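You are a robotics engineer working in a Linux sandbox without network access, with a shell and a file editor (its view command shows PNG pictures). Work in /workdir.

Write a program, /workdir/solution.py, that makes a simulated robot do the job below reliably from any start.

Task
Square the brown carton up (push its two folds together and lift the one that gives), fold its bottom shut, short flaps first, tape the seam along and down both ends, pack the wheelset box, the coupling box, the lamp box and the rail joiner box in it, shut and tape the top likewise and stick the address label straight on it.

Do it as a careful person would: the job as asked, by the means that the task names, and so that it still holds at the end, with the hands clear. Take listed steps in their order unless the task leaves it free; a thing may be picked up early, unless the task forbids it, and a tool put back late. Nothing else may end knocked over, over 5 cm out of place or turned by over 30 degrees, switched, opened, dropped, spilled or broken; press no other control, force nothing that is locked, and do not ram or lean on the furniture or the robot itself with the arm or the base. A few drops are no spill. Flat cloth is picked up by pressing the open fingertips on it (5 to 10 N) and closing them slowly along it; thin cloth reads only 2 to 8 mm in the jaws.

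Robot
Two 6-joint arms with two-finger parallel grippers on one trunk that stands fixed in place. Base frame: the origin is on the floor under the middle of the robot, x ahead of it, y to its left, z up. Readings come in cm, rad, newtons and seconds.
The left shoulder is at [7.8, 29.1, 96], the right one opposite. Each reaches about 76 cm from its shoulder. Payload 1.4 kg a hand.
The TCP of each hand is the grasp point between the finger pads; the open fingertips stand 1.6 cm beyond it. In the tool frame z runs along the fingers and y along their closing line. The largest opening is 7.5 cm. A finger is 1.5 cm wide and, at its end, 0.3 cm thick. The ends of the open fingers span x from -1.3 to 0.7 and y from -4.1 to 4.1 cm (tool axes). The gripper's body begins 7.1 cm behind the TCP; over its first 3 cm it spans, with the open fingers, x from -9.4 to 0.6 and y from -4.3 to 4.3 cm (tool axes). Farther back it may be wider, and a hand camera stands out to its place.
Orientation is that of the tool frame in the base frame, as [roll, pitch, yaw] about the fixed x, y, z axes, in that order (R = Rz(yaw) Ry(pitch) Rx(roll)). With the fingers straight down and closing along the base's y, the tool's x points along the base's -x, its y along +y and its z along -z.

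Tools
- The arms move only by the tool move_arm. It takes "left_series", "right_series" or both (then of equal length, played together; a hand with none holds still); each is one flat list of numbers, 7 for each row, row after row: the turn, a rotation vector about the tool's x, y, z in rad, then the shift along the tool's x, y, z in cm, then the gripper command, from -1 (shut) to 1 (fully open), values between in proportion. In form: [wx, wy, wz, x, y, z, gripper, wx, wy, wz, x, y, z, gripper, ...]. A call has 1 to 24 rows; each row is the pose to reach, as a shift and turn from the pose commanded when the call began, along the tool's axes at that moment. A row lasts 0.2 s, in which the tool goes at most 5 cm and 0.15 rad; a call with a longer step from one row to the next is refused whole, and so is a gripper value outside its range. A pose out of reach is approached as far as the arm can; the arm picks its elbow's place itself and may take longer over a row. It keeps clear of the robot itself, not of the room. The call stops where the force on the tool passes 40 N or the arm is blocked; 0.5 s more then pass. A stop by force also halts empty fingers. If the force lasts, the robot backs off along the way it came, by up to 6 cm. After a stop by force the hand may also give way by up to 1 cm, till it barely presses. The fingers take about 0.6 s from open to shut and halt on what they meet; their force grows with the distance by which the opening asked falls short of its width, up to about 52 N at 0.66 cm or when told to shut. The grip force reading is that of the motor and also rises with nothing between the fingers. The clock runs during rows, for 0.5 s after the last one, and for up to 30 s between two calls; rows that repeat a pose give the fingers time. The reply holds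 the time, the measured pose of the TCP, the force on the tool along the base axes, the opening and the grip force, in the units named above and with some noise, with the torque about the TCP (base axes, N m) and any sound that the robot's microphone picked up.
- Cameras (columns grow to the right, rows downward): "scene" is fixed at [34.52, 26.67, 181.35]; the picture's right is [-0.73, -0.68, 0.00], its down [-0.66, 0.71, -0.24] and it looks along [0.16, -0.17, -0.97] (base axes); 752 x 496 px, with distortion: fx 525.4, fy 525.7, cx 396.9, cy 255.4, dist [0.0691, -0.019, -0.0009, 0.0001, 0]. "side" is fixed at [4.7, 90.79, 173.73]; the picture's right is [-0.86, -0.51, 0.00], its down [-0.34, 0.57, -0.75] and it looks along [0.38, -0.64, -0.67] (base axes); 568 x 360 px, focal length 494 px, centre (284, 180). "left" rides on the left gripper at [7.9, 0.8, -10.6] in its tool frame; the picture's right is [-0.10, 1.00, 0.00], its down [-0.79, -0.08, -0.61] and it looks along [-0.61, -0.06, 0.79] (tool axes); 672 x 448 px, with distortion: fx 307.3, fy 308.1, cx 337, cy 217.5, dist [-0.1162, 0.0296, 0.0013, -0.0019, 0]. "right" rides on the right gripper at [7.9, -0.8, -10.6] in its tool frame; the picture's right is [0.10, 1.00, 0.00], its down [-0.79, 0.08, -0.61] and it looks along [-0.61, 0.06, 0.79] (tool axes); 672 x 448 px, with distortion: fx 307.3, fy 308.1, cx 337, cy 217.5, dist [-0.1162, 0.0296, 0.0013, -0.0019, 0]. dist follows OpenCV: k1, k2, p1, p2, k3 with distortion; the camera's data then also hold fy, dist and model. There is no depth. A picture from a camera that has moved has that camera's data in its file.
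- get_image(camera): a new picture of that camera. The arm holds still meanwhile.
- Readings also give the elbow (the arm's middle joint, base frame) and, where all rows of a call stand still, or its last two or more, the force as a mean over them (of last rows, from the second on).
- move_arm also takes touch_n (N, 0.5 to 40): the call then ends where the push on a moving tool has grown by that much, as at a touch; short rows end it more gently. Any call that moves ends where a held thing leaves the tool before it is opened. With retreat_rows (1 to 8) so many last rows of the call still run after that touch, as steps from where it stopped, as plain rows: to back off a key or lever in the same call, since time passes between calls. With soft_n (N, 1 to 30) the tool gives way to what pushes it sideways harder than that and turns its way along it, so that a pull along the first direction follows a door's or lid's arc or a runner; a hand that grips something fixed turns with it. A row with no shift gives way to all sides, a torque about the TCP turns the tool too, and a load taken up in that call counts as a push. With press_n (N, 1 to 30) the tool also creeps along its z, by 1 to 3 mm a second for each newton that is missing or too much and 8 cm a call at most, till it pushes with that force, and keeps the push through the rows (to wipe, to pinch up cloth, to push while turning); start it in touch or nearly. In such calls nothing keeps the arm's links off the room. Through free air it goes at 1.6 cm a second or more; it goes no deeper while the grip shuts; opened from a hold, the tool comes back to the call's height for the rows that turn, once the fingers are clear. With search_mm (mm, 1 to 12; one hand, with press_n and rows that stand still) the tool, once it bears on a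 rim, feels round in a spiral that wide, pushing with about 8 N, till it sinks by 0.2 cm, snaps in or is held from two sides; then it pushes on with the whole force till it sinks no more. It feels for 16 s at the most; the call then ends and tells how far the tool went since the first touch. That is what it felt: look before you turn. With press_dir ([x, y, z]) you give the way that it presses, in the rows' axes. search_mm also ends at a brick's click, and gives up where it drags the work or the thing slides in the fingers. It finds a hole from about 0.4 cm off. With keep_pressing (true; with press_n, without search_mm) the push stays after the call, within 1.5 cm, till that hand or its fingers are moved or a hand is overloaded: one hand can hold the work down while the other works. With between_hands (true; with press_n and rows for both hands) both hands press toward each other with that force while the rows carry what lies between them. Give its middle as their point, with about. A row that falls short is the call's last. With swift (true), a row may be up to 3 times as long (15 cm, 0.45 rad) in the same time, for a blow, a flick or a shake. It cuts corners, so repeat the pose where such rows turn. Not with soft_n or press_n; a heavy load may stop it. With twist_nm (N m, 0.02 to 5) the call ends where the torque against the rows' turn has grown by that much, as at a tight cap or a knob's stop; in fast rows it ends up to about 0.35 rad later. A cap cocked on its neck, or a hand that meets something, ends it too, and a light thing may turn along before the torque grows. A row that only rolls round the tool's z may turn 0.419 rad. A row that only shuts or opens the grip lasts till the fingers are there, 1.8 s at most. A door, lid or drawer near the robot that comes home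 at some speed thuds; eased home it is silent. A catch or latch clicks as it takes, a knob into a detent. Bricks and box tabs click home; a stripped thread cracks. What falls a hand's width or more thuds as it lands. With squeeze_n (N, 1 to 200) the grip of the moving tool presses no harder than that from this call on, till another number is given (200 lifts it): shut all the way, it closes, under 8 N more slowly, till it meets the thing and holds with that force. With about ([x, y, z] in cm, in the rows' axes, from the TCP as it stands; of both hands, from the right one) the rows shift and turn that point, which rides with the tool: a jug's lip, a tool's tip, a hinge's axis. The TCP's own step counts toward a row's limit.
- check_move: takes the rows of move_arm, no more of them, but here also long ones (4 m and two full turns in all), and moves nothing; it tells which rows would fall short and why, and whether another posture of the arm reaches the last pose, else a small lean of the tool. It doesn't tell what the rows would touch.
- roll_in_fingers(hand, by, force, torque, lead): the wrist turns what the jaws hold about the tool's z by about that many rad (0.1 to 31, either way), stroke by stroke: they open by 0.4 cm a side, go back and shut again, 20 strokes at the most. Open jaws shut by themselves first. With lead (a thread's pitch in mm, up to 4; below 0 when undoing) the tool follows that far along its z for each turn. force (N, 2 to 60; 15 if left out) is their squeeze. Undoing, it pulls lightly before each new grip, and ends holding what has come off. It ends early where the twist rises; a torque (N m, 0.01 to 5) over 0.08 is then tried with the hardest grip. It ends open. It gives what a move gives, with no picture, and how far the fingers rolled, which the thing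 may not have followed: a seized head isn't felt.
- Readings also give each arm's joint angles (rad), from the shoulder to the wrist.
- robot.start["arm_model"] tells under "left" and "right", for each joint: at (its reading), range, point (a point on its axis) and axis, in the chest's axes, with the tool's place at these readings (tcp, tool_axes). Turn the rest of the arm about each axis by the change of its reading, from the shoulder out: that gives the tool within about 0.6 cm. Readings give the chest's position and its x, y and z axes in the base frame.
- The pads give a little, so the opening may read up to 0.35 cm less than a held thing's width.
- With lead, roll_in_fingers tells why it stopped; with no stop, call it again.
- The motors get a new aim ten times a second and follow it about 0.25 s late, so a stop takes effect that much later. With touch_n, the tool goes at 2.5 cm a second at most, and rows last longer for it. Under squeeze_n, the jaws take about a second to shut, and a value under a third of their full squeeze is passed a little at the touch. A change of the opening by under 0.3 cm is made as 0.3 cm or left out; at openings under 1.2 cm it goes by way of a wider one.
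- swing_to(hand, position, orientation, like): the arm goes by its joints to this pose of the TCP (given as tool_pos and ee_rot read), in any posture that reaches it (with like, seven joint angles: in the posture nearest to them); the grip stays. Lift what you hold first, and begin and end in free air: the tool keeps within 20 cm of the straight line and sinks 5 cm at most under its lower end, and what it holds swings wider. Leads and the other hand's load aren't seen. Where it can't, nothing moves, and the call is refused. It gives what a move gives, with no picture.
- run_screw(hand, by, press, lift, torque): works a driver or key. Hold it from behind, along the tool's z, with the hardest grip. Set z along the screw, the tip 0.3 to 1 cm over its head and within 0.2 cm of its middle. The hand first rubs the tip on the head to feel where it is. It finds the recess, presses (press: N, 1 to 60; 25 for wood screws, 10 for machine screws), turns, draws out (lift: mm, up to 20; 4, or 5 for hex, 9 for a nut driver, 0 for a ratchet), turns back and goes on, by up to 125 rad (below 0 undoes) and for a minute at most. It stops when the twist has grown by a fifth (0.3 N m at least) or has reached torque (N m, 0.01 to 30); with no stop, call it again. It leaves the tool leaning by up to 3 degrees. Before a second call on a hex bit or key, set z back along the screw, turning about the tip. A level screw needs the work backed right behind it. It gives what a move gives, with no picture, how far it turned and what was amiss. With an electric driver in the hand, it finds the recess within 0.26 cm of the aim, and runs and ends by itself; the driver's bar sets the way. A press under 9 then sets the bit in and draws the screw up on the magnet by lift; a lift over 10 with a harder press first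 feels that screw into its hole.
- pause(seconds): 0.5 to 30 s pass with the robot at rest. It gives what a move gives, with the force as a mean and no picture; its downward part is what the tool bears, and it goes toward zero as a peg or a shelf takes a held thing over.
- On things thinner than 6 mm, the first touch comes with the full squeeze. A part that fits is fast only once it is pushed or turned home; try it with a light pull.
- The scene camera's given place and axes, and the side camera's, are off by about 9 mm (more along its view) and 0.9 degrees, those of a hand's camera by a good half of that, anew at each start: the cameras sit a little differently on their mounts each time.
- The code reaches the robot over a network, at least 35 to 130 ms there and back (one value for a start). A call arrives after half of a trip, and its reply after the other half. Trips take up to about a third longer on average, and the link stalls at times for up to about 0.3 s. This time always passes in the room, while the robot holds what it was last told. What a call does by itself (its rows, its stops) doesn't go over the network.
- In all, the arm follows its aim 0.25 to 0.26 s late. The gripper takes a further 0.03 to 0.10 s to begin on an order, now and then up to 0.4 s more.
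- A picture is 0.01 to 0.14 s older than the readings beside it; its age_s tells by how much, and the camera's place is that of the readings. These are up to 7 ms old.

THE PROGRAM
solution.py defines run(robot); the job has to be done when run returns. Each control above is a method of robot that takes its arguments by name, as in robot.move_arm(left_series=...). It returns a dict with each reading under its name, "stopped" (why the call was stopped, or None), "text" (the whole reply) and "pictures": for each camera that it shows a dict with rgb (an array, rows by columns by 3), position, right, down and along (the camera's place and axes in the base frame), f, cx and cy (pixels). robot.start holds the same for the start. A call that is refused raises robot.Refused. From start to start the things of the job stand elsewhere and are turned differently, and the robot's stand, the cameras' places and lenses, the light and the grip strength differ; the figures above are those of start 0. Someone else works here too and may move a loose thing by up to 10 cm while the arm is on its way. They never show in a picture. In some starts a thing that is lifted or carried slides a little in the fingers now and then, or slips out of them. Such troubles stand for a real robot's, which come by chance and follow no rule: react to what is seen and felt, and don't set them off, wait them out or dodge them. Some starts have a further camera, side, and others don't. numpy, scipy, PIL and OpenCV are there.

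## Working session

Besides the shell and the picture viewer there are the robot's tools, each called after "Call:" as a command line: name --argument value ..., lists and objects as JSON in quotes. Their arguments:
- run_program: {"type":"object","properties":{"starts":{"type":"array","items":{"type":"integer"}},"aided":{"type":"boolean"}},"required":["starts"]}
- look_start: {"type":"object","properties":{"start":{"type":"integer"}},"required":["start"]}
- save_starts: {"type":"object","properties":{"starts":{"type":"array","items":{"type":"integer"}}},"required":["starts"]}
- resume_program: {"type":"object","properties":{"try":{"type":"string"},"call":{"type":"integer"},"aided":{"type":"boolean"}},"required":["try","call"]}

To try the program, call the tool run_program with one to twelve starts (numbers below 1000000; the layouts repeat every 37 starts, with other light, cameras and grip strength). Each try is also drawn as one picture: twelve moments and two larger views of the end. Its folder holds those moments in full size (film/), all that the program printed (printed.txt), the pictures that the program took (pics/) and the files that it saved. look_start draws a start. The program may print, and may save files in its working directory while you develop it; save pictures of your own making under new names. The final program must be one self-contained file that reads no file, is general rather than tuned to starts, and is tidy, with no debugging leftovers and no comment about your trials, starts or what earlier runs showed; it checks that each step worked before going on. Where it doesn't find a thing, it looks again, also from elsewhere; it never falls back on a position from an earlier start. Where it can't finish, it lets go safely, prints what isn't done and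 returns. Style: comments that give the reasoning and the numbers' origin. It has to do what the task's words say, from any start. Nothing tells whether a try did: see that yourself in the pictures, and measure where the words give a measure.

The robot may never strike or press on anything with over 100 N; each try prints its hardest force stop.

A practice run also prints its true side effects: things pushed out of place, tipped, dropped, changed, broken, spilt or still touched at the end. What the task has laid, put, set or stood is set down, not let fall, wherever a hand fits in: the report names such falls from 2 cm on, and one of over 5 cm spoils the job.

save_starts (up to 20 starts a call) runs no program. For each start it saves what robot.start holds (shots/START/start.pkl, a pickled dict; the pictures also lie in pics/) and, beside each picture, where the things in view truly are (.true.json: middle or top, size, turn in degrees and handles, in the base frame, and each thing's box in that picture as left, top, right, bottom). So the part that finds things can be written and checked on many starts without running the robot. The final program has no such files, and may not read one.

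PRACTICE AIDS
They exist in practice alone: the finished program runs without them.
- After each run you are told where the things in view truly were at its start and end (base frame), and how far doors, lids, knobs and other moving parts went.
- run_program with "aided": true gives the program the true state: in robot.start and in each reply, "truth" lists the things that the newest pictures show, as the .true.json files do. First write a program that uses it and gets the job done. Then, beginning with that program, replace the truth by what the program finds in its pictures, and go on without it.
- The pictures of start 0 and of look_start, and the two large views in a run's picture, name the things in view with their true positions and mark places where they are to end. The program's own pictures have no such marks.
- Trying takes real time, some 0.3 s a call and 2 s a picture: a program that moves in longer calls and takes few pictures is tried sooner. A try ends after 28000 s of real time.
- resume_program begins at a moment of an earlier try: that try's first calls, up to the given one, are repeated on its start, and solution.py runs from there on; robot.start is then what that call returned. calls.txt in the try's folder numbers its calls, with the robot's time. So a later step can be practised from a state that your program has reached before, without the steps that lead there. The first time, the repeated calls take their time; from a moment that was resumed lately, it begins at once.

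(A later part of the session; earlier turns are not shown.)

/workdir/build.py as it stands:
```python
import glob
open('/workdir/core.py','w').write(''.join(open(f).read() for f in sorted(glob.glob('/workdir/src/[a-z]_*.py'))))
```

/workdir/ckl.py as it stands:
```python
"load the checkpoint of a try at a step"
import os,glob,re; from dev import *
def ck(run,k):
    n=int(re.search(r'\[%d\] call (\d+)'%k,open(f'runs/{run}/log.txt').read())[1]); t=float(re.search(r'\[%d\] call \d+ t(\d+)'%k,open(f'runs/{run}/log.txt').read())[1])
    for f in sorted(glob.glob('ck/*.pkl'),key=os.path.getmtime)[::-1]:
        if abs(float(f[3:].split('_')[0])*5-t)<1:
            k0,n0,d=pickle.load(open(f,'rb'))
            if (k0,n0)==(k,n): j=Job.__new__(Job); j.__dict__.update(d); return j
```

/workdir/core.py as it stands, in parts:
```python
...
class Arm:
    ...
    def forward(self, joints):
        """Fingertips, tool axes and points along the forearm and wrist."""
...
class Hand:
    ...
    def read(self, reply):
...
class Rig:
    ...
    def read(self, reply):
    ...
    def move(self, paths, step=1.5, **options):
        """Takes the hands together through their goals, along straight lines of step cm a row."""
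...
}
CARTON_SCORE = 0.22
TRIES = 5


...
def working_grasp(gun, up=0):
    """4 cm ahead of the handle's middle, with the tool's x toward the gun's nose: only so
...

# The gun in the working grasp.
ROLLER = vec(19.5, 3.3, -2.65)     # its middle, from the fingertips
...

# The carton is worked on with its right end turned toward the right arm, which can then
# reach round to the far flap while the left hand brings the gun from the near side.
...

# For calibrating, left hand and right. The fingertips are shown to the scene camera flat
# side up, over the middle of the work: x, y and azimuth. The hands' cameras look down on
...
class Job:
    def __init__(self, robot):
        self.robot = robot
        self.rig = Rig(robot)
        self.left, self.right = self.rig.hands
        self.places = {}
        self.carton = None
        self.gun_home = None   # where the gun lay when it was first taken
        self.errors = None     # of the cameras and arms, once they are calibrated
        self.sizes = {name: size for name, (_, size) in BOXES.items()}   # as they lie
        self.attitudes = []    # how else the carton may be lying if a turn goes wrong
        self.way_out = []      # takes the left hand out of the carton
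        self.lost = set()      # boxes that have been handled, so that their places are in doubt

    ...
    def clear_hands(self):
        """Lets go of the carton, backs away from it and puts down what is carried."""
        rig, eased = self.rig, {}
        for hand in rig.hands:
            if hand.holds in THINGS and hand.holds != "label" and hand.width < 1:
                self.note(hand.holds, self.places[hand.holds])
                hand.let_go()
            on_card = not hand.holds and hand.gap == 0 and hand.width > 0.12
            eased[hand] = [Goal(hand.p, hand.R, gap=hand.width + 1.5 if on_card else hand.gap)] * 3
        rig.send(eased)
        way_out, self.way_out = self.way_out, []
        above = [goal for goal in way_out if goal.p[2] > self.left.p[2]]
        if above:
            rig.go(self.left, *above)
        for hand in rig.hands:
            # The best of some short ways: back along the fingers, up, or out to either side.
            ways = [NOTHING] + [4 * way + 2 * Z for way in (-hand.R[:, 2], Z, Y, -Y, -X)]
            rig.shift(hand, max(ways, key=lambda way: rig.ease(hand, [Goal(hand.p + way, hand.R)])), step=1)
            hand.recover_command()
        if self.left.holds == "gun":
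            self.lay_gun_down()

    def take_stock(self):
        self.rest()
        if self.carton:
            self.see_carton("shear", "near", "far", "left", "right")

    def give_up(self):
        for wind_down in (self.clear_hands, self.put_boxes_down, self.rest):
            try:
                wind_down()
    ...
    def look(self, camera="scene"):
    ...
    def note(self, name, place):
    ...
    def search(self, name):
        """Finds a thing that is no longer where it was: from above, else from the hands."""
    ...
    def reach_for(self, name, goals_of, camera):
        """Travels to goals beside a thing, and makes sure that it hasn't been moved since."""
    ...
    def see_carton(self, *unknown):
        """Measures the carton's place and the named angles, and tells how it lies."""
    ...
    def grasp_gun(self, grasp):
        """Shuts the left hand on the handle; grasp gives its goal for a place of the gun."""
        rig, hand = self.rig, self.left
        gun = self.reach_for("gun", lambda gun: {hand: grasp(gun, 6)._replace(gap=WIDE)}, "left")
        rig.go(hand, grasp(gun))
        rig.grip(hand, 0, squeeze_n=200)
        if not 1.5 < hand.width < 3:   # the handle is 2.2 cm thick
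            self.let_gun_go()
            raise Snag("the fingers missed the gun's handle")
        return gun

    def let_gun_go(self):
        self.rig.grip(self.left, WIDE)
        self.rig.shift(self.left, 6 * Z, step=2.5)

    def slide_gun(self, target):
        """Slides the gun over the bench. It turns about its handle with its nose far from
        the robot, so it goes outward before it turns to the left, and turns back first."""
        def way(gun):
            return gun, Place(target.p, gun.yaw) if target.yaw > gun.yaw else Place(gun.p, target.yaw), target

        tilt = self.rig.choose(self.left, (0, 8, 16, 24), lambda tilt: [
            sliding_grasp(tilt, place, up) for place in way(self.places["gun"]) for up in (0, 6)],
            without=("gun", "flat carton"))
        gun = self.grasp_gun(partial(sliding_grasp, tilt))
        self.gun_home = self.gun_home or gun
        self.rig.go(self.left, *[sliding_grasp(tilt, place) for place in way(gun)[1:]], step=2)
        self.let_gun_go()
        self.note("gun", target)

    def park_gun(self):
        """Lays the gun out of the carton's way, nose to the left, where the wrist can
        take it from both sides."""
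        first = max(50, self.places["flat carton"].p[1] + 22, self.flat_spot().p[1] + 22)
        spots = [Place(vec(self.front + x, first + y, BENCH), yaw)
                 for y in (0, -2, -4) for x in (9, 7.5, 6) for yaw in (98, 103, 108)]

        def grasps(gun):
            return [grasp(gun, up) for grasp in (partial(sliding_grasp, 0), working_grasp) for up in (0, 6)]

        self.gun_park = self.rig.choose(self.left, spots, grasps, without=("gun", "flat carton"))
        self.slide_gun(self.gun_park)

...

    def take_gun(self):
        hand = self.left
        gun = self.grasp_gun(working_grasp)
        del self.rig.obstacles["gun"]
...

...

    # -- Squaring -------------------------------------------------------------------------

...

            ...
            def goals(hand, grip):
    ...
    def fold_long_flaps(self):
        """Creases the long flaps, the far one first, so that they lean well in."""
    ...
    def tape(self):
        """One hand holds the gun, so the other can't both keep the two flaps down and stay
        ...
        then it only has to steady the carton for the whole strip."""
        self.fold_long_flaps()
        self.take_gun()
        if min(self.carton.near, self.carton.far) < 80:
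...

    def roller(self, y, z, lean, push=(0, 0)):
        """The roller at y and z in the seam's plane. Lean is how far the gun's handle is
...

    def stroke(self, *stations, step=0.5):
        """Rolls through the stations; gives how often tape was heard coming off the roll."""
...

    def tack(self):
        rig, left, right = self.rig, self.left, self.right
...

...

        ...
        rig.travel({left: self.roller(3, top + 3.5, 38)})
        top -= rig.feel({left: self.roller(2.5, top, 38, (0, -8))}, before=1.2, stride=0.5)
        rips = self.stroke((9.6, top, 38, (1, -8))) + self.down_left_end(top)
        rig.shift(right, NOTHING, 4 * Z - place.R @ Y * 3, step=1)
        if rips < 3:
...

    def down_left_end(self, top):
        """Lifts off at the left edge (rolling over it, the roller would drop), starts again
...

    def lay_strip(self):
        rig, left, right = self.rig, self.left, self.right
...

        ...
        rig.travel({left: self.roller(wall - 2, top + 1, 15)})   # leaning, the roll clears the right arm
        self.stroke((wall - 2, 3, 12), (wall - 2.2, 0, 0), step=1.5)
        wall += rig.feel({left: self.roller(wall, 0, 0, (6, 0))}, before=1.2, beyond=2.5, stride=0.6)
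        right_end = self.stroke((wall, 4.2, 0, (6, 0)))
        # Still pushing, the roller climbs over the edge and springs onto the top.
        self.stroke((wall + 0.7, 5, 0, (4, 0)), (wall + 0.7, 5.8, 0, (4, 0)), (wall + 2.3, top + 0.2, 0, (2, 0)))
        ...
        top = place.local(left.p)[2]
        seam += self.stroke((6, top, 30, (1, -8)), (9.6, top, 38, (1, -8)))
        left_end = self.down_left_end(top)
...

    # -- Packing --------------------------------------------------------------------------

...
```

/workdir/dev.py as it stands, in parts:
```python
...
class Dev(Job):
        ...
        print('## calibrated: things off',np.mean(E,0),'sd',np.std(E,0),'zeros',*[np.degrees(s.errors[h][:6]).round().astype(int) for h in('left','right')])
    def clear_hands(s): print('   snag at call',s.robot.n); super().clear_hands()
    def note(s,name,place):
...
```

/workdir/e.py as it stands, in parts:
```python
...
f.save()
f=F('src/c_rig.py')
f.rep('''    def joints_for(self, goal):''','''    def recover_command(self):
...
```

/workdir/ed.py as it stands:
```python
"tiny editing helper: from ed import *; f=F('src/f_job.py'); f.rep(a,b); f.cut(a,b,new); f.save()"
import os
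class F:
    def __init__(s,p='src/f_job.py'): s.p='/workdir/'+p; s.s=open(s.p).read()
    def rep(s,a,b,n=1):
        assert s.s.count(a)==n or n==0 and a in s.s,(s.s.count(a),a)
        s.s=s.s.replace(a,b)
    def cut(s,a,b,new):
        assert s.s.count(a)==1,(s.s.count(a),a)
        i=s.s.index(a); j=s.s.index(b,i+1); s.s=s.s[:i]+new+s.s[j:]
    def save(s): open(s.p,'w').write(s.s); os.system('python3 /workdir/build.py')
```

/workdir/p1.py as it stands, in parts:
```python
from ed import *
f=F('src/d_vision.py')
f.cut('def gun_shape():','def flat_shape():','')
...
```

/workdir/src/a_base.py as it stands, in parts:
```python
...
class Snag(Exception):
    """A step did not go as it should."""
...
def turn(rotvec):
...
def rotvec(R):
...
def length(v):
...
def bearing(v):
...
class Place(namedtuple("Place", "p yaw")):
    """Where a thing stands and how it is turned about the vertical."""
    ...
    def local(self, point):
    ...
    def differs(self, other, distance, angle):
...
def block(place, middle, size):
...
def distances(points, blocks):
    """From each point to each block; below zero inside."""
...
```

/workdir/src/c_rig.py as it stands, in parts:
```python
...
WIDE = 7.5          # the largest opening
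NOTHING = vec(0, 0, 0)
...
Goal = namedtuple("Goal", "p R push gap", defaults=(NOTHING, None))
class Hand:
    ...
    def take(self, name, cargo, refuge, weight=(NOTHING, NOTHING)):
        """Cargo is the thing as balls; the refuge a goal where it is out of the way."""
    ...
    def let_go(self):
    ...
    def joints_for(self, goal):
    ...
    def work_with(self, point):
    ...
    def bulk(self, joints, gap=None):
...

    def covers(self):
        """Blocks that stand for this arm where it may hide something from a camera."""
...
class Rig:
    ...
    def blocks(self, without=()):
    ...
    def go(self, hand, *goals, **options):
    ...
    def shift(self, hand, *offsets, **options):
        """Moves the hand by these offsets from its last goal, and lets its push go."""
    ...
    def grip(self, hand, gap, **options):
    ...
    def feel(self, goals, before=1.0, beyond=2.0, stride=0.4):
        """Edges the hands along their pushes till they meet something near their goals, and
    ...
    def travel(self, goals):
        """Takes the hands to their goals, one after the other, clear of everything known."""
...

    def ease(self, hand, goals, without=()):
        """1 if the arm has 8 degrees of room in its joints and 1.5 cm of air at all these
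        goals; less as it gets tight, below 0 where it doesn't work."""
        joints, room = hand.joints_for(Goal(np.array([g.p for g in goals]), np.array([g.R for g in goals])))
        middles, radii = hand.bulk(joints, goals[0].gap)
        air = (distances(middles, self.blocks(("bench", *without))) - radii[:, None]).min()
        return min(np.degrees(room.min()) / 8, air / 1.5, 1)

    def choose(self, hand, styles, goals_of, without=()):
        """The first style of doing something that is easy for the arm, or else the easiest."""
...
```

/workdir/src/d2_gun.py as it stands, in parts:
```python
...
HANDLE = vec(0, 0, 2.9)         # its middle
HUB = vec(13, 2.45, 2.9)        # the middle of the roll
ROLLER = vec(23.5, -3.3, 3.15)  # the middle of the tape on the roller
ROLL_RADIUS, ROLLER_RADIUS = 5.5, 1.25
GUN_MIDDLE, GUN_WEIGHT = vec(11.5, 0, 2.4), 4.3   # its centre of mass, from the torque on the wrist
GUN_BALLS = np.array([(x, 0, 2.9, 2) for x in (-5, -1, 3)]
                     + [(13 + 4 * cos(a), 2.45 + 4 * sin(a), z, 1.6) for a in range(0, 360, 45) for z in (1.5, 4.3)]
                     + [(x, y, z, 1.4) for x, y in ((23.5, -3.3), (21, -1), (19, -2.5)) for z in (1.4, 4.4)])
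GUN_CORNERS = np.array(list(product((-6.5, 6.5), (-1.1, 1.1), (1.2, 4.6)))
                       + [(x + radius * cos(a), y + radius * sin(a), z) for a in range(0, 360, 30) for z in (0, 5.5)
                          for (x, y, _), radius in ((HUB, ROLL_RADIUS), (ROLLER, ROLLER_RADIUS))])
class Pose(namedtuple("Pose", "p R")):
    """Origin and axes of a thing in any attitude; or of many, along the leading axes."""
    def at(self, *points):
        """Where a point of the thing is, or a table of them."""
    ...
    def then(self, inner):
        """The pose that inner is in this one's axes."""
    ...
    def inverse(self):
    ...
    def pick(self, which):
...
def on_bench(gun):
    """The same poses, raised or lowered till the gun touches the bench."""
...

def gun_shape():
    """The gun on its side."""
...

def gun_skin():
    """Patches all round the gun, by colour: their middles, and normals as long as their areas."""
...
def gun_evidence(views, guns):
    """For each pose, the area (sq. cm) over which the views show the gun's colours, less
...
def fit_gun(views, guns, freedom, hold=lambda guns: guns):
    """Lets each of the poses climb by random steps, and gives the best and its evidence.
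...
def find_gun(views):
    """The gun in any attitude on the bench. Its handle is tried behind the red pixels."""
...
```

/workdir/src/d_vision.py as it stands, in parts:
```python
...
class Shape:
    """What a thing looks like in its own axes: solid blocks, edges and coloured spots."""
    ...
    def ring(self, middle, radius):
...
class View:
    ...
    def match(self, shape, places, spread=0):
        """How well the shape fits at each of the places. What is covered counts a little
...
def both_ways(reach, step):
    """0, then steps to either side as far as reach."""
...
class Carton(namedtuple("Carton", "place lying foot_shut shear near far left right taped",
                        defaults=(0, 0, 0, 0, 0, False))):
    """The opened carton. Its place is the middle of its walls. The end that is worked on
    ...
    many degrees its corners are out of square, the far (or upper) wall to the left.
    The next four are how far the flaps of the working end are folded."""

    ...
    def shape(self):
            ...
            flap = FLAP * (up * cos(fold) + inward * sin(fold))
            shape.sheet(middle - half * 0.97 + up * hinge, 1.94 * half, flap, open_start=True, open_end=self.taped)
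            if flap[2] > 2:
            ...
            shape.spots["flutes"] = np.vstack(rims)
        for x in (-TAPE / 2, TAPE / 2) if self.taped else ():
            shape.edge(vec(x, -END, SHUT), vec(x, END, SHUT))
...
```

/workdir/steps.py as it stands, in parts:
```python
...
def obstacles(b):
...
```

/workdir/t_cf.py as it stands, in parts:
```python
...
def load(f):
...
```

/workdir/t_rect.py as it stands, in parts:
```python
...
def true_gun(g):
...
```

```bash
cd /workdir && mv src/d2_gun.py src/e_gun.py && cp -r src src_083 && python3 p1.py && cat > p2.py <<'EOF'
from ed import *
f=F('src/c_rig.py')
f.cut('    def ease(self, hand, goals, without=()):','    def choose(','''    def ease(self, hand, goals, without=()):
        """How easy the hardest of these goals is. The bench is left to the goals themselves."""
        table = Goal(np.array([g.p for g in goals]), np.array([g.R for g in goals]),
                     gap=hand.gap if goals[0].gap is None else goals[0].gap)
        return hand.eases(table, self.blocks(("bench", *without)), hand.cargo).min()

''')
f.rep('''    def covers(self):''','''    def eases(self, goals, blocks, cargo=()):
        """For a table of goals: 1 where the arm has 8 degrees of room in its joints and 1.5 cm
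        of air; less as it gets tight, below 0 where it doesn't work."""
        joints, room = self.joints_for(goals)
        ease = np.minimum(np.degrees(room) / 8, 1)
        for some in np.array_split(np.flatnonzero(ease > -1), len(ease) // 500 + 1):
            middles, radii = self.arm.bulk(joints[some], goals.gap, cargo)
            ease[some] = np.minimum(ease[some], (distances(middles, blocks) - radii[:, None]).min((1, 2)) / 1.5)
        return ease

    def covers(self):''')
f.save()

f=F('src/d_vision.py')
f.rep('defaults=(0, 0, 0, 0, 0, False))):','defaults=(0, 0, 0, 0, 0, ()))):')
f.rep('''    The next four are how far the flaps of the working end are folded."""''','''    The next four are how far the flaps of the working end are folded, and taped names
    the stretches of its seam that are."""''')
f.rep('open_end=self.taped)','open_end="seam" in self.taped)')
f.rep('if self.taped else ():','if "seam" in self.taped else ():')
f.save()

f=F('src/e_gun.py')
f.rep('''def gun_shape():''','''def gun_blocks(gun):
    """Handle, plate, the roll as three blocks, and the nose."""
    parts = ((HANDLE, (13, 2.2, 3.4)), ((10, 1, 0.6), (10, 5.4, 1.2)), (HUB, (11, 4.6, 5.6)), (HUB, (4.6, 11, 5.6)),
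             (HUB, (8.6, 8.6, 5.6)), ((21.3, -1.3, 2.9), (7, 6.6, 5.6)))
    return [Block(gun.at(middle), gun.R, vec(*size) / 2) for middle, size in parts]


def gun_grips():
    """The hand's poses in the gun's axes: from all round, across the handle either way, or
    across the roll. With them, how far each is from the centre of mass."""
    grips = []
    for middle, closing, depth in ((HANDLE + 3.5 * X, Y, 1.6), (HANDLE + 3.5 * X, Z, 1.3), (HANDLE, Y, 1.6),
                                   (HANDLE, Z, 1.3), (HUB, Z, -2.5)):
        for angle, y in product(np.radians(range(0, 360, 15)), (closing, -closing)):
            z = turn(closing * angle) @ X
            grips.append((middle + depth * z, np.column_stack([np.cross(y, z), y, z])))
    return Pose(*map(np.array, zip(*grips)))


def gun_shape():''')
f.rep('''across the roll. With them, how far each is from the centre of mass."""''','''across the roll."""''')
f.save()

f=F()
f.cut('# The gun in the working grasp.','# The carton is worked on','''STRETCHES = "right end", "seam", "left end"

''')
f.rep('''# For calibrating, left hand and right.''','''# From these two poses the left hand's camera sees the bench beside and behind the carton.
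SCANNING = Goal(vec(29, 43, 106), aim(24, 29), gap=WIDE), Goal(vec(33, 55, 107), aim(-2, 34, -50), gap=WIDE)

# For calibrating, left hand and right.''')
f.rep('''        self.gun_home = None   # where the gun lay when it was first taken
''','''        self.gun_home = None   # where the gun lay at first
        self.gun_park = None   # where it lies ready
        self.gun_grip = None   # the hand's pose in its axes
''')
f.rep("# boxes that have been handled, so that their places are in doubt","# things whose places are in doubt")
f.rep('''                self.note(hand.holds, self.places[hand.holds])
                hand.let_go()''','''                self.note(hand.holds, self.places[hand.holds])
                self.lost.add(hand.holds)
                hand.let_go()''')
f.rep('''            self.see_carton("shear", "near", "far", "left", "right")

''','''            self.see_carton("shear", "near", "far", "left", "right")
        if "gun" in self.lost:
            self.fetch_gun()

''')
f.rep('''        rig, hand = self.rig, self.left
        gun = self.reach_for("gun",''','''        rig, hand = self.rig, self.left
        if "gun" in self.lost:
            self.fetch_gun()
        self.lost.add("gun")
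        gun = self.reach_for("gun",''')
f.rep('''        self.rig.grip(self.left, WIDE)
        self.rig.shift(self.left, 6 * Z, step=2.5)
''','''        self.rig.grip(self.left, WIDE)
        self.rig.shift(self.left, -6 * self.left.goal.R[:, 2], step=2.5)

    def note_gun(self, place):
        self.note("gun", place)
        self.lost.discard("gun")
''')
f.rep('''        self.gun_home = self.gun_home or gun
''','')
f.rep('''        self.let_gun_go()
        self.note("gun", target)''','''        self.let_gun_go()
        self.note_gun(target)''')
f.rep('''        self.gun_park = self.rig.choose(''','''        self.gun_home = self.gun_home or self.places["gun"]
        self.gun_park = self.rig.choose(''')
f.cut('    def take_gun(self):','    # -- Squaring','''    def hold_gun(self, grip):
        held, self.gun_grip = grip.inverse(), grip
        self.left.take("gun", np.column_stack([held.at(GUN_BALLS[:, :3]), GUN_BALLS[:, 3]]), self.left.refuge,
                       (held.at(GUN_MIDDLE), -GUN_WEIGHT * Z))
        self.rig.obstacles.pop("gun", None)

    def take_gun(self):
        hand = self.left
        self.grasp_gun(working_grasp)
        self.hold_gun(WORKING_GRIP)
        self.rig.shift(hand, NOTHING, 6 * Z)
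        self.check_grip()
        hand.refuge = hand.goal

    def check_grip(self):
        """Measures how the gun sits in the fingers, where it can slide and pitch, and makes
        its roller the hand's working point."""
        hand = self.left
        view = self.look("left")
        tool = Pose(hand.tip, hand.R)
        gun, _ = fit_gun([view], tool.then(self.gun_grip.inverse()).pick((None,)), (0.8, 0, 0.5, 0, 0.05, 0))
        self.hold_gun(gun.inverse().then(tool))
        roller = self.gun_grip.inverse().at(ROLLER)
        if length(roller - WORKING_GRIP.inverse().at(ROLLER)) > 2.5:
            raise Snag("the gun has slid in the fingers")
        hand.work_with(roller)

    def gun_rests(self):
        """Poses in which the gun may be let go, the park first, and how much speaks against
        each. Rolled by up to 55 degrees it drops onto its plate, its middle by 2.5 cm. One
        that is upside down has to be stood on edge first."""
        park = self.gun_park
        poses = [(park.p, park.R, -20)]
        for roll, pitch, x, y, yaw in product((0, 25, 45, 55, -25, -45, 85, 100, -85), (0, 15, 35), (11, 16, 21),
                                              (-4, 3, 10), range(-180, 180, 20)):
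            R = rz(park.yaw + yaw) @ ry(pitch) @ rx(roll)
            poses.append((vec(self.front + x, park.p[1] + y, 0) - R @ GUN_MIDDLE, R,
                          100 * (abs(roll) > 60) + abs(yaw) / 20 + x / 5))
        p, R, faults = map(np.array, zip(*poses))
        rests = on_bench(Pose(p, R))
        corners = rests.at(GUN_CORNERS)
        free = ((corners[..., 0].min(1) > self.front + 2)
                & (distances(corners, self.rig.blocks(("bench", "gun"))).min((1, 2)) > 5))
        free[0] = True
        return rests.pick(free), (faults + 8 * (rests.at(GUN_MIDDLE)[:, 2] - BENCH))[free]

    def rests_in_reach(self, grip, rests, faults):
        """Adds to the faults how tight each rest is for the arm in this grip."""
        tool = rests.then(grip)
        ease = np.min([self.left.eases(Goal(tool.p + way, tool.R, gap=WIDE), self.rig.blocks(["gun"]))
                       for way in (NOTHING, 4 * Z - 4 * tool.R[..., 2])], 0)
        return faults + np.interp(ease, (0, 0.1, 0.3, 1), (1000, 20, 4, 0))

    def lay_gun_down(self):
        rig, hand = self.rig, self.left
        hand.work_with(NOTHING)
        rests, faults = self.gun_rests()
        best = self.rests_in_reach(self.gun_grip, rests, faults).argmin()
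        p, R = rests.pick(best).then(self.gun_grip)
        rig.travel({hand: Goal(p + 5 * Z, R)})
        rig.go(hand, Goal(p + 0.5 * Z, R), step=0.8)
        hand.let_go()
        rig.obstacles["gun"] = gun_blocks(rests.pick(best))
        rig.go(hand, Goal(p, R))
        self.let_gun_go()
        if best == 0:
            self.note_gun(self.gun_park)

    def fetch_gun(self):
        """Brings a gun that has fallen or been moved back to its park. Each round gets it
        nearer, or nearer to lying right side up."""
        for _ in range(8):
            views = []
            for goal in SCANNING:
                self.rig.travel({self.left: goal})
                views += [self.look("left"), self.look()]
            views = views[:1] + views[2:]
            for view in views:
                view.covers += self.rig.obstacles.get("carton", [])
            gun, evidence = find_gun(views)
            if evidence < GUN_EVIDENCE:
                raise Snag("the gun is not to be found")
            place = Place(vec(*gun.p[:2], BENCH), bearing(gun.R[:, 0]))
            if gun.R[2, 2] > cos(15) and not place.differs(self.gun_park, 2, 8):
                return self.note_gun(place)
            self.rig.obstacles["gun"] = gun_blocks(gun)
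            if not self.carry_gun(gun, views):
                self.drag_gun(gun)
        raise Snag("the gun can't be got back to its place")

    def carry_gun(self, gun, views):
        """Moves the gun by the grip that allows the best rest for it, if there is one. The
        fingers may come 20 degrees askew, since they turn it their way as they shut."""
        rig, hand = self.rig, self.left
        grips, (rests, faults) = gun_grips(), self.gun_rests()
        skews = [NOTHING] + [np.radians(angle) * axis for angle in (20, -20) for axis in (gun.R[:, 0], Z)]
        tools, options = gun.then(grips), []
        for skew in skews:
            R = turn(skew) @ tools.R
            ease = np.min([hand.eases(Goal(tools.p - back * R[..., 2], R, gap=WIDE), rig.blocks(["card"]))
                           for back in (0, 2, 4, 7)], 0)
            # The farther a grip is from the centre of mass, the sooner the gun droops in it.
            options += [(30 * length(skew) + 25 * (1 - ease[k]) + length(grips.p[k] - GUN_MIDDLE), k, skew)
                        for k in np.flatnonzero(ease > 0.15)]
        best_rest = {k: self.rests_in_reach(grips.pick(k), rests, faults).min() for k in {k for _, k, _ in options}}
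        options = [(fault + best_rest[k], k, skew) for fault, k, skew in options if best_rest[k] < 500]
        if not options:
            return False
        _, k, skew = min(options, key=lambda option: option[0])
        rig.travel({hand: Goal(tools.p[k] - 7 * turn(skew) @ tools.R[k, :, 2], turn(skew) @ tools.R[k], gap=WIDE)})
        gun, _ = fit_gun(views + [self.look("left")], gun.pick((None,)), (0.5, 0.5, 0.5, 0.1, 0.05, 0.05))
        p, R = gun.then(grips.pick(k))
        rig.go(hand, Goal(p - 4 * turn(skew) @ R[:, 2], turn(skew) @ R), Goal(p, turn(skew) @ R), step=1)
        rig.grip(hand, 0, squeeze_n=200)
        if hand.width < 1.5:
            self.let_gun_go()
            return True
        self.hold_gun(grips.pick(k))
        rig.shift(hand, NOTHING, 4 * Z, step=1)
        self.lay_gun_down()
        return True

    def drag_gun(self, gun):
        """Draws a gun that can't be gripped past the carton and nearer, with the fingertips
        bearing on top of its roll. They shut on the knob there, if it is uppermost."""
        rig, hand = self.rig, self.left
        upright = abs(gun.R[2, 2])
        top = gun.at(HUB) + Z * (2.7 * upright + ROLL_RADIUS * np.sqrt(1 - upright**2))
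        end = vec(self.front + 14, max(self.gun_park.p[1] + 4, top[1] - 8), top[2])
        way = top, vec(top[0] - 6, max(end[1] - 2, top[1]), top[2]), end

        def on_top(style, point, force=0, gap=None):
            azimuth, tilt = style
            R = aim(bearing(point - hand.arm.turret) + azimuth, tilt)
            return Goal(point - 0.7 * R[:, 0], R, -force * Z, gap)

        style = rig.choose(hand, product((0, -15, -30), (30, 40, 50, 58)), lambda style: [
            on_top(style, point, gap=5.5) for point in (top + 4 * Z, *way)], without=("gun", "card"))
        rig.travel({hand: on_top(style, top + 4 * Z, gap=5.5)})
        lower = rig.feel({hand: on_top(style, top, 10)}) * Z
        rig.grip(hand, 0, squeeze_n=200)
        rig.go(hand, *[on_top(style, point - lower, 10) for point in way[1:]], step=1)
        rig.grip(hand, 5.5)
        rig.shift(hand, NOTHING, 5 * Z)
        rig.obstacles["gun"] = gun_blocks(gun._replace(p=gun.p + end - top))

''')
f.rep('''STRETCHES =''','''WORKING_GRIP = Pose(*working_grasp(Place(NOTHING, 0))[:2])
STRETCHES =''')
f.rep('''CARTON_SCORE = 0.22
''','''CARTON_SCORE = 0.22
GUN_EVIDENCE = 12
''')
# taping
f.cut('''        self.fold_long_flaps()
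        self.take_gun()''','    def roller(','''        if len(self.carton.taped) < len(STRETCHES):
            self.fold_long_flaps()
            self.take_gun()
            if min(self.carton.near, self.carton.far) < 80:
                self.tack()
            self.lay_strip()
            self.lay_gun_down()
        self.see_carton()

''')
f.rep('''    def tack(self):''','''    def note_tape(self, stretch, rips):
        """The roll is heard every 2 to 4 cm of tape that sticks."""
        if rips >= (4 if stretch == "seam" else 1):
            self.carton = self.carton._replace(taped={stretch, *self.carton.taped})

    def tail(self):
        """How low the roller goes on the end walls: on the second seam, not onto the first one's tape."""
        return 0.8 if self.carton.foot_shut else -0.2

    def tack(self):''')
f.rep('''        top -= rig.feel({left: self.roller(2.5, top, 38, (0, -8))}, before=1.2, stride=0.5)
        rips = self.stroke((9.6, top, 38, (1, -8))) + self.down_left_end(top)
''','''        self.check_grip()
        top -= rig.feel({left: self.roller(2.5, top, 38, (0, -8))}, before=1.2, stride=0.5)
        rips = self.stroke((9.6, top, 38, (1, -8))) + self.down_left_end()
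''')
f.cut('    def down_left_end(self, top):','    def lay_strip','''    def down_left_end(self):
        """Lifts off at the left edge (rolling over it, the roller would drop), starts again
        right under it, rolls down and leans the blade onto the wall to cut."""
        top = self.carton.place.local(self.left.p)[2]
        wall, high, low = END + ROLLER_RADIUS, top - 2, top - 5.8 + self.tail()
        self.stroke((10.4, top + 0.5, 45), (wall + 1.5, top + 0.4, 55), (wall + 1.8, high, 58), step=0.8)
        wall -= self.rig.feel({self.left: self.roller(wall, high, 58, (-6, 0))}, before=0.8)
        cuts = self.rig.heard["snap"]
        rips = self.stroke((wall, low, 58, (-6, -1)))
        for lean in (33, 22):
            self.stroke((wall + 0.2, low, lean, (-4, 0)))
            if self.rig.heard["snap"] > cuts:
                self.note_tape("left end", rips)
                break
        self.stroke((wall + 4, low + 1, 30), (wall + 8, top + 4, 20), step=2)
        if self.rig.heard["snap"] == cuts:
            raise Snag("the tape wasn't cut")
        return rips

''')
f.cut('''        self.stroke((wall - 2, 3, 12)''','''        # Still pushing''','''        self.stroke((wall - 2, 3, 12), (wall - 2.2, self.tail(), 0), step=1.5)
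        self.check_grip()
        wall += rig.feel({left: self.roller(wall, self.tail(), 0, (6, 0))}, before=1.2, beyond=2.5, stride=0.6)
        self.note_tape("right end", self.stroke((wall, 4.2, 0, (6, 0))))
''')
f.cut('''        seam += self.stroke((6,''','    # -- Packing','''        self.note_tape("seam", seam + self.stroke((6, top, 30, (1, -8)), (9.6, top, 38, (1, -8))))
        self.down_left_end()
        rig.shift(right, NOTHING, 4 * Z, step=1)
        for stretch in STRETCHES:
            if stretch not in self.carton.taped:
                raise Snag(f"the tape didn't take on the {stretch}")

''')
f.save()
EOF
python3 p2.py && cat > t_hand.py <<'EOF'
"in-hand fit against truth"
from t_rect import *
import time
for d in sorted(glob.glob('runs/084_start*')):
    for f in sorted(glob.glob(d+'/look_*.pkl')):
        D=pickle.load(open(f,'rb'))
        if D['camera']!='left' or D['by']!='send': continue
        _,v=load(f); tool=Pose(*D['hands']['left'][:2]); t0=time.time()
        g,e=fit_gun([v],tool.then(WORKING_GRIP.inverse()).pick((None,)),(0.8,0,0.5,0,0.05,0)); held=tool.inverse().then(g)
        s='%s %d ev %.0f hub %s roller %s pitch %.1f'%(d[-7:],D['n'],e,held.at(HUB),held.at(ROLLER),np.degrees(np.arcsin(held.R[2,0])))
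        if 'red tape gun' in D['truth']:
            t=D['truth']['red tape gun']; h,c=tool.inverse().at(vec(*t['handles'][0])),tool.inverse().at(vec(*t['centre']))
            s+=' | fit handle %s true %s, centre %s true %s'%(held.at(HANDLE),h,held.at(9.3,1.75,2.9),c)
        print(s)
EOF
python3 t_hand.py
```

```text
_start0 233 ev 17 hub [ 8.5 -2.4 -2.1] roller [18.8  3.3 -4.3] pitch -10.3 | fit handle [-4.3  0.   0.2] true [-4.5 -0.1 -2.4], centre [ 4.9 -1.7 -1.5] true [ 4.8 -1.8 -2.3]
start11 220 ev 18 hub [ 9.1 -2.5 -0.3] roller [19.6  3.3 -1.1] pitch -3.0 | fit handle [-3.9  0.   0.4] true [-4.  -0.2 -2.2], centre [ 5.4 -1.8 -0.1] true [ 5.3 -2.  -2.1]
start11 249 ev 20 hub [ 9.1 -2.5 -1.4] roller [19.4  3.3 -3.5] pitch -10.0 | fit handle [-3.7 -0.   0.8] true [-3.5  0.1 -2.7], centre [ 5.5 -1.8 -0.8] true [ 5.8 -1.8 -2.9]
start13 182 ev 21 hub [ 8.  -2.5 -1. ] roller [18.3  3.3 -3.1] pitch -10.3 | fit handle [-4.8  0.   1.3] true [-4.4  0.1 -2.2], centre [ 4.4 -1.8 -0.3] true [ 4.9 -1.7 -2. ]
start13 212 ev 26 hub [ 7.8 -2.4 -0.9] roller [18.2  3.3 -2.1] pitch -4.8 | fit handle [-5.2  0.   0.1] true [-4.2 -0.1 -2.6], centre [ 4.1 -1.7 -0.6] true [ 5.1 -1.9 -2.6]
start15 181 ev 15 hub [ 8.1 -2.4 -1.6] roller [18.6  3.3 -2.7] pitch -4.6 | fit handle [-4.8  0.  -0.5] true [-5.2 -0.1 -2.2], centre [ 4.5 -1.7 -1.3] true [ 4.2 -1.7 -2.1]
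start15 213 ev 17 hub [ 9.1 -2.5 -1.8] roller [19.5  3.3 -2.6] pitch -3.1 | fit handle [-3.9 -0.  -1.1] true [-4.  -0.2 -2.4], centre [ 5.4 -1.8 -1.6] true [ 5.4 -2.  -2.6]
start15 238 ev 17 hub [ 9.1 -2.4 -1.3] roller [19.6  3.3 -1.6] pitch -0.6 | fit handle [-3.9  0.  -1.1] true [-3.6 -0.3 -2.5], centre [ 5.4 -1.7 -1.2] true [ 5.8 -2.1 -2.5]
start17 182 ev 19 hub [ 8.3 -2.5 -1.2] roller [18.7  3.3 -2.4] pitch -5.6 | fit handle [-4.7  0.   0.1] true [-4.4  0.  -2.3], centre [ 4.6 -1.8 -0.8] true [ 5.1 -1.6 -2.3]
start17 210 ev 25 hub [ 8.1 -2.4 -0.9] roller [18.6  3.3 -1.7] pitch -3.1 | fit handle [-4.9  0.  -0.2] true [-3.8  0.5 -2.6], centre [ 4.4 -1.7 -0.7] true [ 5.6 -1.3 -2.8]
start17 233 ev 25 hub [ 8.  -2.4 -0.9] roller [18.5  3.3 -1.4] pitch -1.3 | fit handle [-5.   0.  -0.6] true [-3.7  0.4 -2.5], centre [ 4.3 -1.7 -0.8] true [ 5.6 -1.3 -2.8]
start18 183 ev 18 hub [ 8.5 -2.4 -1. ] roller [18.9  3.3 -1.7] pitch -2.3 | fit handle [-4.5  0.  -0.5] true [-4.6  0.3 -2.1], centre [ 4.8 -1.7 -0.9] true [ 4.8 -1.5 -2. ]
start18 214 ev 21 hub [ 8.4 -2.4 -1.2] roller [18.8  3.3 -3. ] pitch -9.0 | fit handle [-4.4  0.   0.9] true [-4.2 -0.1 -2.4], centre [ 4.8 -1.7 -0.6] true [ 5.1 -1.8 -2.4]
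start18 238 ev 22 hub [ 8.  -2.4 -0.7] roller [18.5  3.3 -0.8] pitch 0.6 | fit handle [-5.   0.  -0.8] true [-4.1 -0.1 -2.3], centre [ 4.3 -1.7 -0.7] true [ 5.1 -1.9 -2.3]
_start2 183 ev 19 hub [ 8.9 -2.5 -1.4] roller [19.2  3.3 -3.3] pitch -9.0 | fit handle [-4.  -0.   0.6] true [-4.  -0.2 -2.4], centre [ 5.2 -1.8 -0.8] true [ 5.4 -2.  -2.2]
start23 184 ev 21 hub [ 8.1 -2.4 -0.8] roller [18.5  3.3 -2.4] pitch -7.7 | fit handle [-4.7  0.   1. ] true [-4.2 -0.2 -2.2], centre [ 4.5 -1.7 -0.3] true [ 5.1 -1.9 -2. ]
start23 214 ev 24 hub [ 8.4 -2.5 -1.7] roller [18.6  3.3 -4.1] pitch -12.0 | fit handle [-4.3 -0.   1. ] true [-4.1 -0.2 -2.7], centre [ 4.8 -1.8 -0.9] true [ 5.3 -1.9 -2.6]
start23 238 ev 24 hub [ 8.3 -2.5 -1. ] roller [18.6  3.3 -3. ] pitch -9.4 | fit handle [-4.6 -0.   1.1] true [-4.1 -0.2 -2.6], centre [ 4.6 -1.8 -0.4] true [ 5.3 -1.9 -2.6]
start26 205 ev 22 hub [ 8.3 -2.4 -1.1] roller [18.8  3.3 -2. ] pitch -3.2 | fit handle [-4.7  0.  -0.4] true [-4.  -0.  -2.3], centre [ 4.6 -1.7 -0.9] true [ 5.4 -1.9 -2.1]
_start4 186 ev 19 hub [ 8.8 -2.5 -2. ] roller [19.   3.3 -4.5] pitch -12.8 | fit handle [-3.9 -0.   0.9] true [-4.4 -0.1 -2.3], centre [ 5.2 -1.8 -1.1] true [ 5.  -1.7 -2.2]
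_start6 182 ev 16 hub [ 8.6 -2.4 -1.9] roller [19.1  3.3 -3. ] pitch -4.3 | fit handle [-4.3  0.  -1. ] true [-4.6 -0.1 -2.4], centre [ 4.9 -1.7 -1.7] true [ 4.7 -1.7 -2.3]
_start8 202 ev 20 hub [ 8.1 -2.4 -0.7] roller [18.6  3.3 -1.2] pitch -0.9 | fit handle [-4.9  0.  -0.5] true [-4.7  0.  -2.3], centre [ 4.4 -1.7 -0.7] true [ 4.7 -1.8 -2. ]
_start8 233 ev 21 hub [ 8.2 -2.5 -0.8] roller [18.7  3.3 -1.8] pitch -3.8 | fit handle [-4.8 -0.   0.1] true [-4.2  0.  -2.4], centre [ 4.5 -1.8 -0.6] true [ 5.1 -1.7 -2.6]
```

```bash
cd /workdir && cat > t_hand.py <<'EOF'
"in-hand fit against truth"
from t_rect import *
import time,sys
def hub_slide(view,gun,r=(3.8,5.5),z=5.5):
    shape=Shape()
    for k in r: shape.ring(vec(13,2.45,z),k)
    v=copy.copy(view); v.eye,v.axes,v.covers=gun.inverse().at(view.eye),view.axes@gun.R,[]
    places=np.array([(x,y,z,0) for x in both_ways(2.5,.07) for z in both_ways(1.5,.07) for y in both_ways(.15,.1)])
    s=v.match(shape,places); return places[s.argmax(),:3],s.max()
for r in((3.8,5.5),(3.75,5.5),(3.7,5.5)):
  E=[]
  for d in sorted(glob.glob('runs/084_start*')):
    for f in sorted(glob.glob(d+'/look_*.pkl')):
        D=pickle.load(open(f,'rb'))
        if D['camera']!='left' or D['by']!='send': continue
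        _,v=load(f); tool=Pose(*D['hands']['left'][:2]); gun=tool.then(WORKING_GRIP.inverse())
        sl,sc=hub_slide(v,gun,r); t=D['truth']['red tape gun']; c=gun.inverse().at(vec(*t['centre']))-(9.3,1.75,2.9); E.append(sl-c)
        if r[0]==3.8: print(d[-7:],D['n'],sl.round(2).tolist(),'%.2f'%sc,'true',c)
  print(r,np.mean(E,0).round(2).tolist(),np.std(E,0).round(2).tolist())
EOF
python3 t_hand.py
```

```text
_start0 233 [-0.35, 0.1, 0.0] 0.43 true [-0.5  0.1 -0.1]
start11 220 [0.42, 0.1, -0.07] 0.42 true [ 0.   0.2 -0.3]
start11 249 [0.35, 0.1, -0.07] 0.44 true [0.5 0.  0.5]
start13 182 [-0.7, 0.1, -0.35] 0.47 true [-0.4 -0.1 -0.4]
start13 212 [-0.35, 0.1, -0.07] 0.48 true [-0.2  0.1  0.2]
start15 181 [-0.49, 0.1, 0.42] 0.40 true [-1.1 -0.1 -0.3]
start15 213 [0.21, 0.1, 0.35] 0.40 true [0.1 0.3 0.2]
start15 238 [0.49, 0.1, 0.35] 0.40 true [0.5 0.3 0.1]
start17 182 [-0.14, 0.1, -0.14] 0.44 true [-0.2 -0.1 -0.1]
start17 210 [-0.21, 0.1, -0.21] 0.48 true [ 0.3 -0.4  0.4]
start17 233 [-0.21, 0.1, -0.21] 0.47 true [ 0.3 -0.4  0.4]
start18 183 [-0.07, 0.1, 0.0] 0.40 true [-0.5 -0.3 -0.4]
start18 214 [0.0, 0.1, 0.0] 0.41 true [-0.2  0.1 -0. ]
start18 238 [0.0, 0.1, 0.0] 0.42 true [-0.2  0.2 -0.1]
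_start2 183 [0.07, 0.1, -0.14] 0.46 true [ 0.1  0.2 -0.2]
start23 184 [-0.35, 0.1, -0.35] 0.45 true [-0.2  0.1 -0.4]
start23 214 [-0.42, 0.1, -0.42] 0.46 true [-0.   0.1  0.2]
start23 238 [-0.49, 0.1, -0.63] 0.47 true [-0.   0.2  0.2]
start26 205 [0.0, 0.1, 0.0] 0.46 true [ 0.1  0.1 -0.3]
_start4 186 [-0.07, 0.1, 0.14] 0.44 true [-0.3 -0.  -0.2]
_start6 182 [0.0, 0.1, 0.7] 0.39 true [-0.6 -0.  -0.1]
_start8 202 [-0.14, 0.1, 0.14] 0.42 true [-0.6  0.1 -0.4]
_start8 233 [-0.21, 0.1, -0.14] 0.43 true [-0.2 -0.1  0.2]
(3.8, 5.5) [0.03, 0.07, 0.01] [0.33, 0.19, 0.43]
(3.75, 5.5) [0.05, 0.07, 0.03] [0.3, 0.19, 0.4]
(3.7, 5.5) [0.02, 0.07, 0.04] [0.29, 0.2, 0.4]
```

```bash
cd /workdir && cat > p3.py <<'EOF'
from ed import *
f=F('src/e_gun.py')
f.rep('''def gun_skin():''','''def gun_offset(view, gun):
    """For the camera of the hand that holds it: how far the gun is from this pose, in its
    axes, and the score. The rims of the roll lie right before that camera."""
    shape, view = Shape(), copy.copy(view)
    for radius in (3.75, ROLL_RADIUS):
        shape.ring(HUB + 2.6 * Z, radius)
    view.eye, view.axes, view.covers = gun.inverse().at(view.eye), view.axes @ gun.R, []
    places = np.array(list(product(both_ways(3, 0.07), both_ways(0.25, 0.1), both_ways(1.8, 0.07), [0])))
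    scores = view.match(shape, places)
    return places[scores.argmax(), :3], scores.max()


def gun_skin():''')
f.save()
f=F()
f.rep('''        self.check_grip()
        hand.refuge = hand.goal
''','''        self.first_offset = self.gun_offset()[0]
        self.check_grip()
        hand.refuge = hand.goal

    def gun_offset(self):
        return gun_offset(self.look("left"), Pose(self.left.tip, self.left.R).then(WORKING_GRIP.inverse()))
''')
f.cut('    def check_grip(self):','    def gun_rests','''    def check_grip(self):
        """Makes the roller the hand's working point, wherever the handle has slid to. Across
        the handle the camera is only good for changes, and the gun may have pitched."""
        offset, score = self.gun_offset()
        along, across = offset[0], offset[2] - self.first_offset[2]
        if score > 0.28:
            self.hold_gun(WORKING_GRIP._replace(p=WORKING_GRIP.p - (along, 0, across)))
        if score < 0.28 or abs(along) > 2 or abs(across) > 0.6:
            raise Snag("the gun has slid in the fingers")
        self.left.work_with(self.gun_grip.inverse().at(ROLLER))

''')
f.save()
f=F('dev.py')
f.rep('''    def clear_hands(s):''','''    def gun_offset(s):
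        r=super().gun_offset(); print('    gun offset',r[0].round(2).tolist(),'%.2f'%r[1]); return r
    def clear_hands(s):''')
f.save()
EOF
python3 p3.py; cat > t_find.py <<'EOF'
"any-attitude fit on the last scene picture of the drops"
from t_rect import *
import time
ims=[]
for d in sorted(glob.glob('runs/084_start*')):
    fs=sorted(glob.glob(d+'/look_*.pkl')); D,v=load(fs[-1]); v.covers+=[D['carton'].block()]
    T=D['truth'].get('red tape gun'); t0=time.time(); g,e=find_gun([v])
    s='%s ev %.0f %.0fs'%(d[-7:],e,time.time()-t0)
    if T and g:
        t=Pose(*true_gun(T)); s+=' true ev %.0f handle err %s hub err %s angle %.0f'%(gun_evidence([v],t),g.at(HANDLE)-t.at(HANDLE),g.at(HUB)-t.at(HUB),np.degrees(length(rotvec(g.R.T@t.R))))
    elif g: s+=' at %s'%g.at(HANDLE)
    print(s,flush=True)
EOF
python3 t_find.py
```

```text
_start0 ev 38 2s at [72.8 25.9 82.5]
start11 ev 0 0s
start13 ev 33 2s at [40.8 -5.4 96.6]
start15 ev 26 2s true ev 14 handle err [-1.6 -4.2  6.9] hub err [-5.4 -9.6  4.3] angle 165
start17 ev 41 2s true ev 30 handle err [-2.2  0.7  7.8] hub err [ 0.4  0.2 -0.1] angle 37
start18 ev 41 2s true ev 32 handle err [-0.8 -0.2  0.7] hub err [-0.6 -0.6  1.7] angle 179
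_start2 ev 34 2s true ev 27 handle err [-0.5  0.9  0.7] hub err [1.6 2.3 0.4] angle 38
start23 ev 66 2s true ev 58 handle err [ 0.   0.2 -0.6] hub err [ 0.1 -0.5  0.5] angle 6
start26 ev 15 2s true ev -2 handle err [ 16.4 -17.3  22.2] hub err [  6.5 -20.6   4.1] angle 128
_start4 ev 30 2s true ev 25 handle err [ 0.5 -0.   0.3] hub err [0.5 0.1 0.1] angle 2
_start6 ev 21 2s at [67.  24.  83.5]
_start8 ev 55 2s true ev 39 handle err [ 0.6 -0.5  1.3] hub err [0.3 0.2 0.5] angle 5
```

```bash
cd /workdir && cat > t_fetch.py <<'EOF'
"dry run of fetch_gun from the drop states"
import sys,time,core
from ckl import *
from t_rect import true_gun,load
import re
class Ideal:
    class Refused(Exception): pass
def send(rig,goals,**kw):
    for h,rows in goals.items():
        for g in rows:
            q,room=h.joints_for(g); rig.worst=min(rig.worst,room)
        h.joints=q; h.tip,h.R=h.arm.forward(q)[:2]; h.goal=g; h.gap=g.gap; h.width=max(g.gap,2.2)
    rig.rows+=len(rows)
Rig.send=send; Rig.feel=lambda s,goals,**k:(s.move({h:[g] for h,g in goals.items()}),0)[1]
class V: covers=[]
def att(g): return 'mid %s yaw %.0f pitch %.0f roll %.0f'%(g.at(GUN_MIDDLE),*Rotation.from_matrix(g.R).as_euler('ZYX',degrees=True))
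class J(Job):
    def look(s,camera='scene'): v=V(); v.covers=[]; return v
    def let_gun_go(s):
        g=Pose(s.left.tip,s.left.R).then(s.gun_grip.inverse()); y,p,r=Rotation.from_matrix(g.R).as_euler('ZYX',degrees=True)
        print('     grip',s.gun_grip.p,'z',s.gun_grip.R[:,2],'-> let go at',att(g)); R=rz(y)@rx(0 if abs(r)<60 else np.sign(r)*90)
        s.true=on_bench(Pose(g.at(GUN_MIDDLE)-R@GUN_MIDDLE,R)); super().let_gun_go()
    def drag_gun(s,gun):
        super().drag_gun(gun); s.true=gun._replace(p=gun.p+s.rig.obstacles['gun'][0].p-gun.at(HANDLE)); print('     dragged to',att(s.true))
core.find_gun=lambda views:(j.true,99); core.fit_gun=lambda v,g,f:(j.true,99)
def flat(x,y,yaw,roll=0,pitch=0): R=rz(yaw)@ry(pitch)@rx(roll); return on_bench(Pose(vec(x,y,0)-R@HANDLE,R))
cases=[(n,None) for n in (2,4,8,13,15,17,18,23,26)]+[(0,flat(66,26,125,90)),(6,flat(67,24,-130,180)),(17,flat(75,17,94)),(17,flat(75,24,106)),(18,flat(77,49,180))]
if len(sys.argv)>1: cases=[cases[int(a)] for a in sys.argv[1:]]
for n,g in cases:
    j=ck(f'084_start{n}',7); j.__class__=J; j.rig.worst=9; j.rig.rows=0
    if g is None:
        T=eval(re.search(r'## gun (.*)',open(f'runs/084_start{n}/log.txt').read())[1]); g=Pose(*true_gun(T))
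    j.true=g; print(n,'front %.0f'%j.front,'carton',j.carton.place.p,'park',j.gun_park.p,att(g)); t0=time.time()
    try: j.fetch_gun()
    except Snag as e: print('   SNAG',e,[f.name for f in traceback.extract_tb(e.__traceback__)[1:]])
    print('   %.0f s, rows %d, worst room %.2f'%(time.time()-t0,j.rig.rows,j.rig.worst),flush=True)
EOF
python3 t_fetch.py 2>&1 | tail -80
```

```text
/workdir/core.py:1782: RuntimeWarning: invalid value encountered in sqrt
  top = gun.at(HUB) + Z * (2.7 * upright + ROLL_RADIUS * np.sqrt(1 - upright**2))
2 front 36 carton [46.5 13.8 91.8] park [44.6 50.  80. ] mid [59.1 28.4 87.3] yaw 128 pitch -21 roll -90
     grip [14.8  0.7  2.9] z [-0.7  0.7  0. ] -> let go at mid [51.6 60.  85.5] yaw -162 pitch 0 roll -25
Traceback (most recent call last):
  File "/workdir/t_fetch.py", line 34, in <module>
    try: j.fetch_gun()
         ~~~~~~~~~~~^^
  File "/workdir/core.py", line 1742, in fetch_gun
    self.drag_gun(gun)
    ~~~~~~~~~~~~~^^^^^
  File "/workdir/t_fetch.py", line 24, in drag_gun
    super().drag_gun(gun); s.true=gun._replace(p=gun.p+s.rig.obstacles['gun'][0].p-gun.at(HANDLE)); print('     dragged to',att(s.true))
    ~~~~~~~~~~~~~~~~^^^^^
  File "/workdir/core.py", line 1793, in drag_gun
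    rig.travel({hand: on_top(style, top + 4 * Z, gap=5.5)})
                      ~~~~~~^^^^^^^^^^^^^^^^^^^^^^^^^^^^^
  File "/workdir/core.py", line 1787, in on_top
    azimuth, tilt = style
    ^^^^^^^^^^^^^
TypeError: cannot unpack non-iterable NoneType object
```

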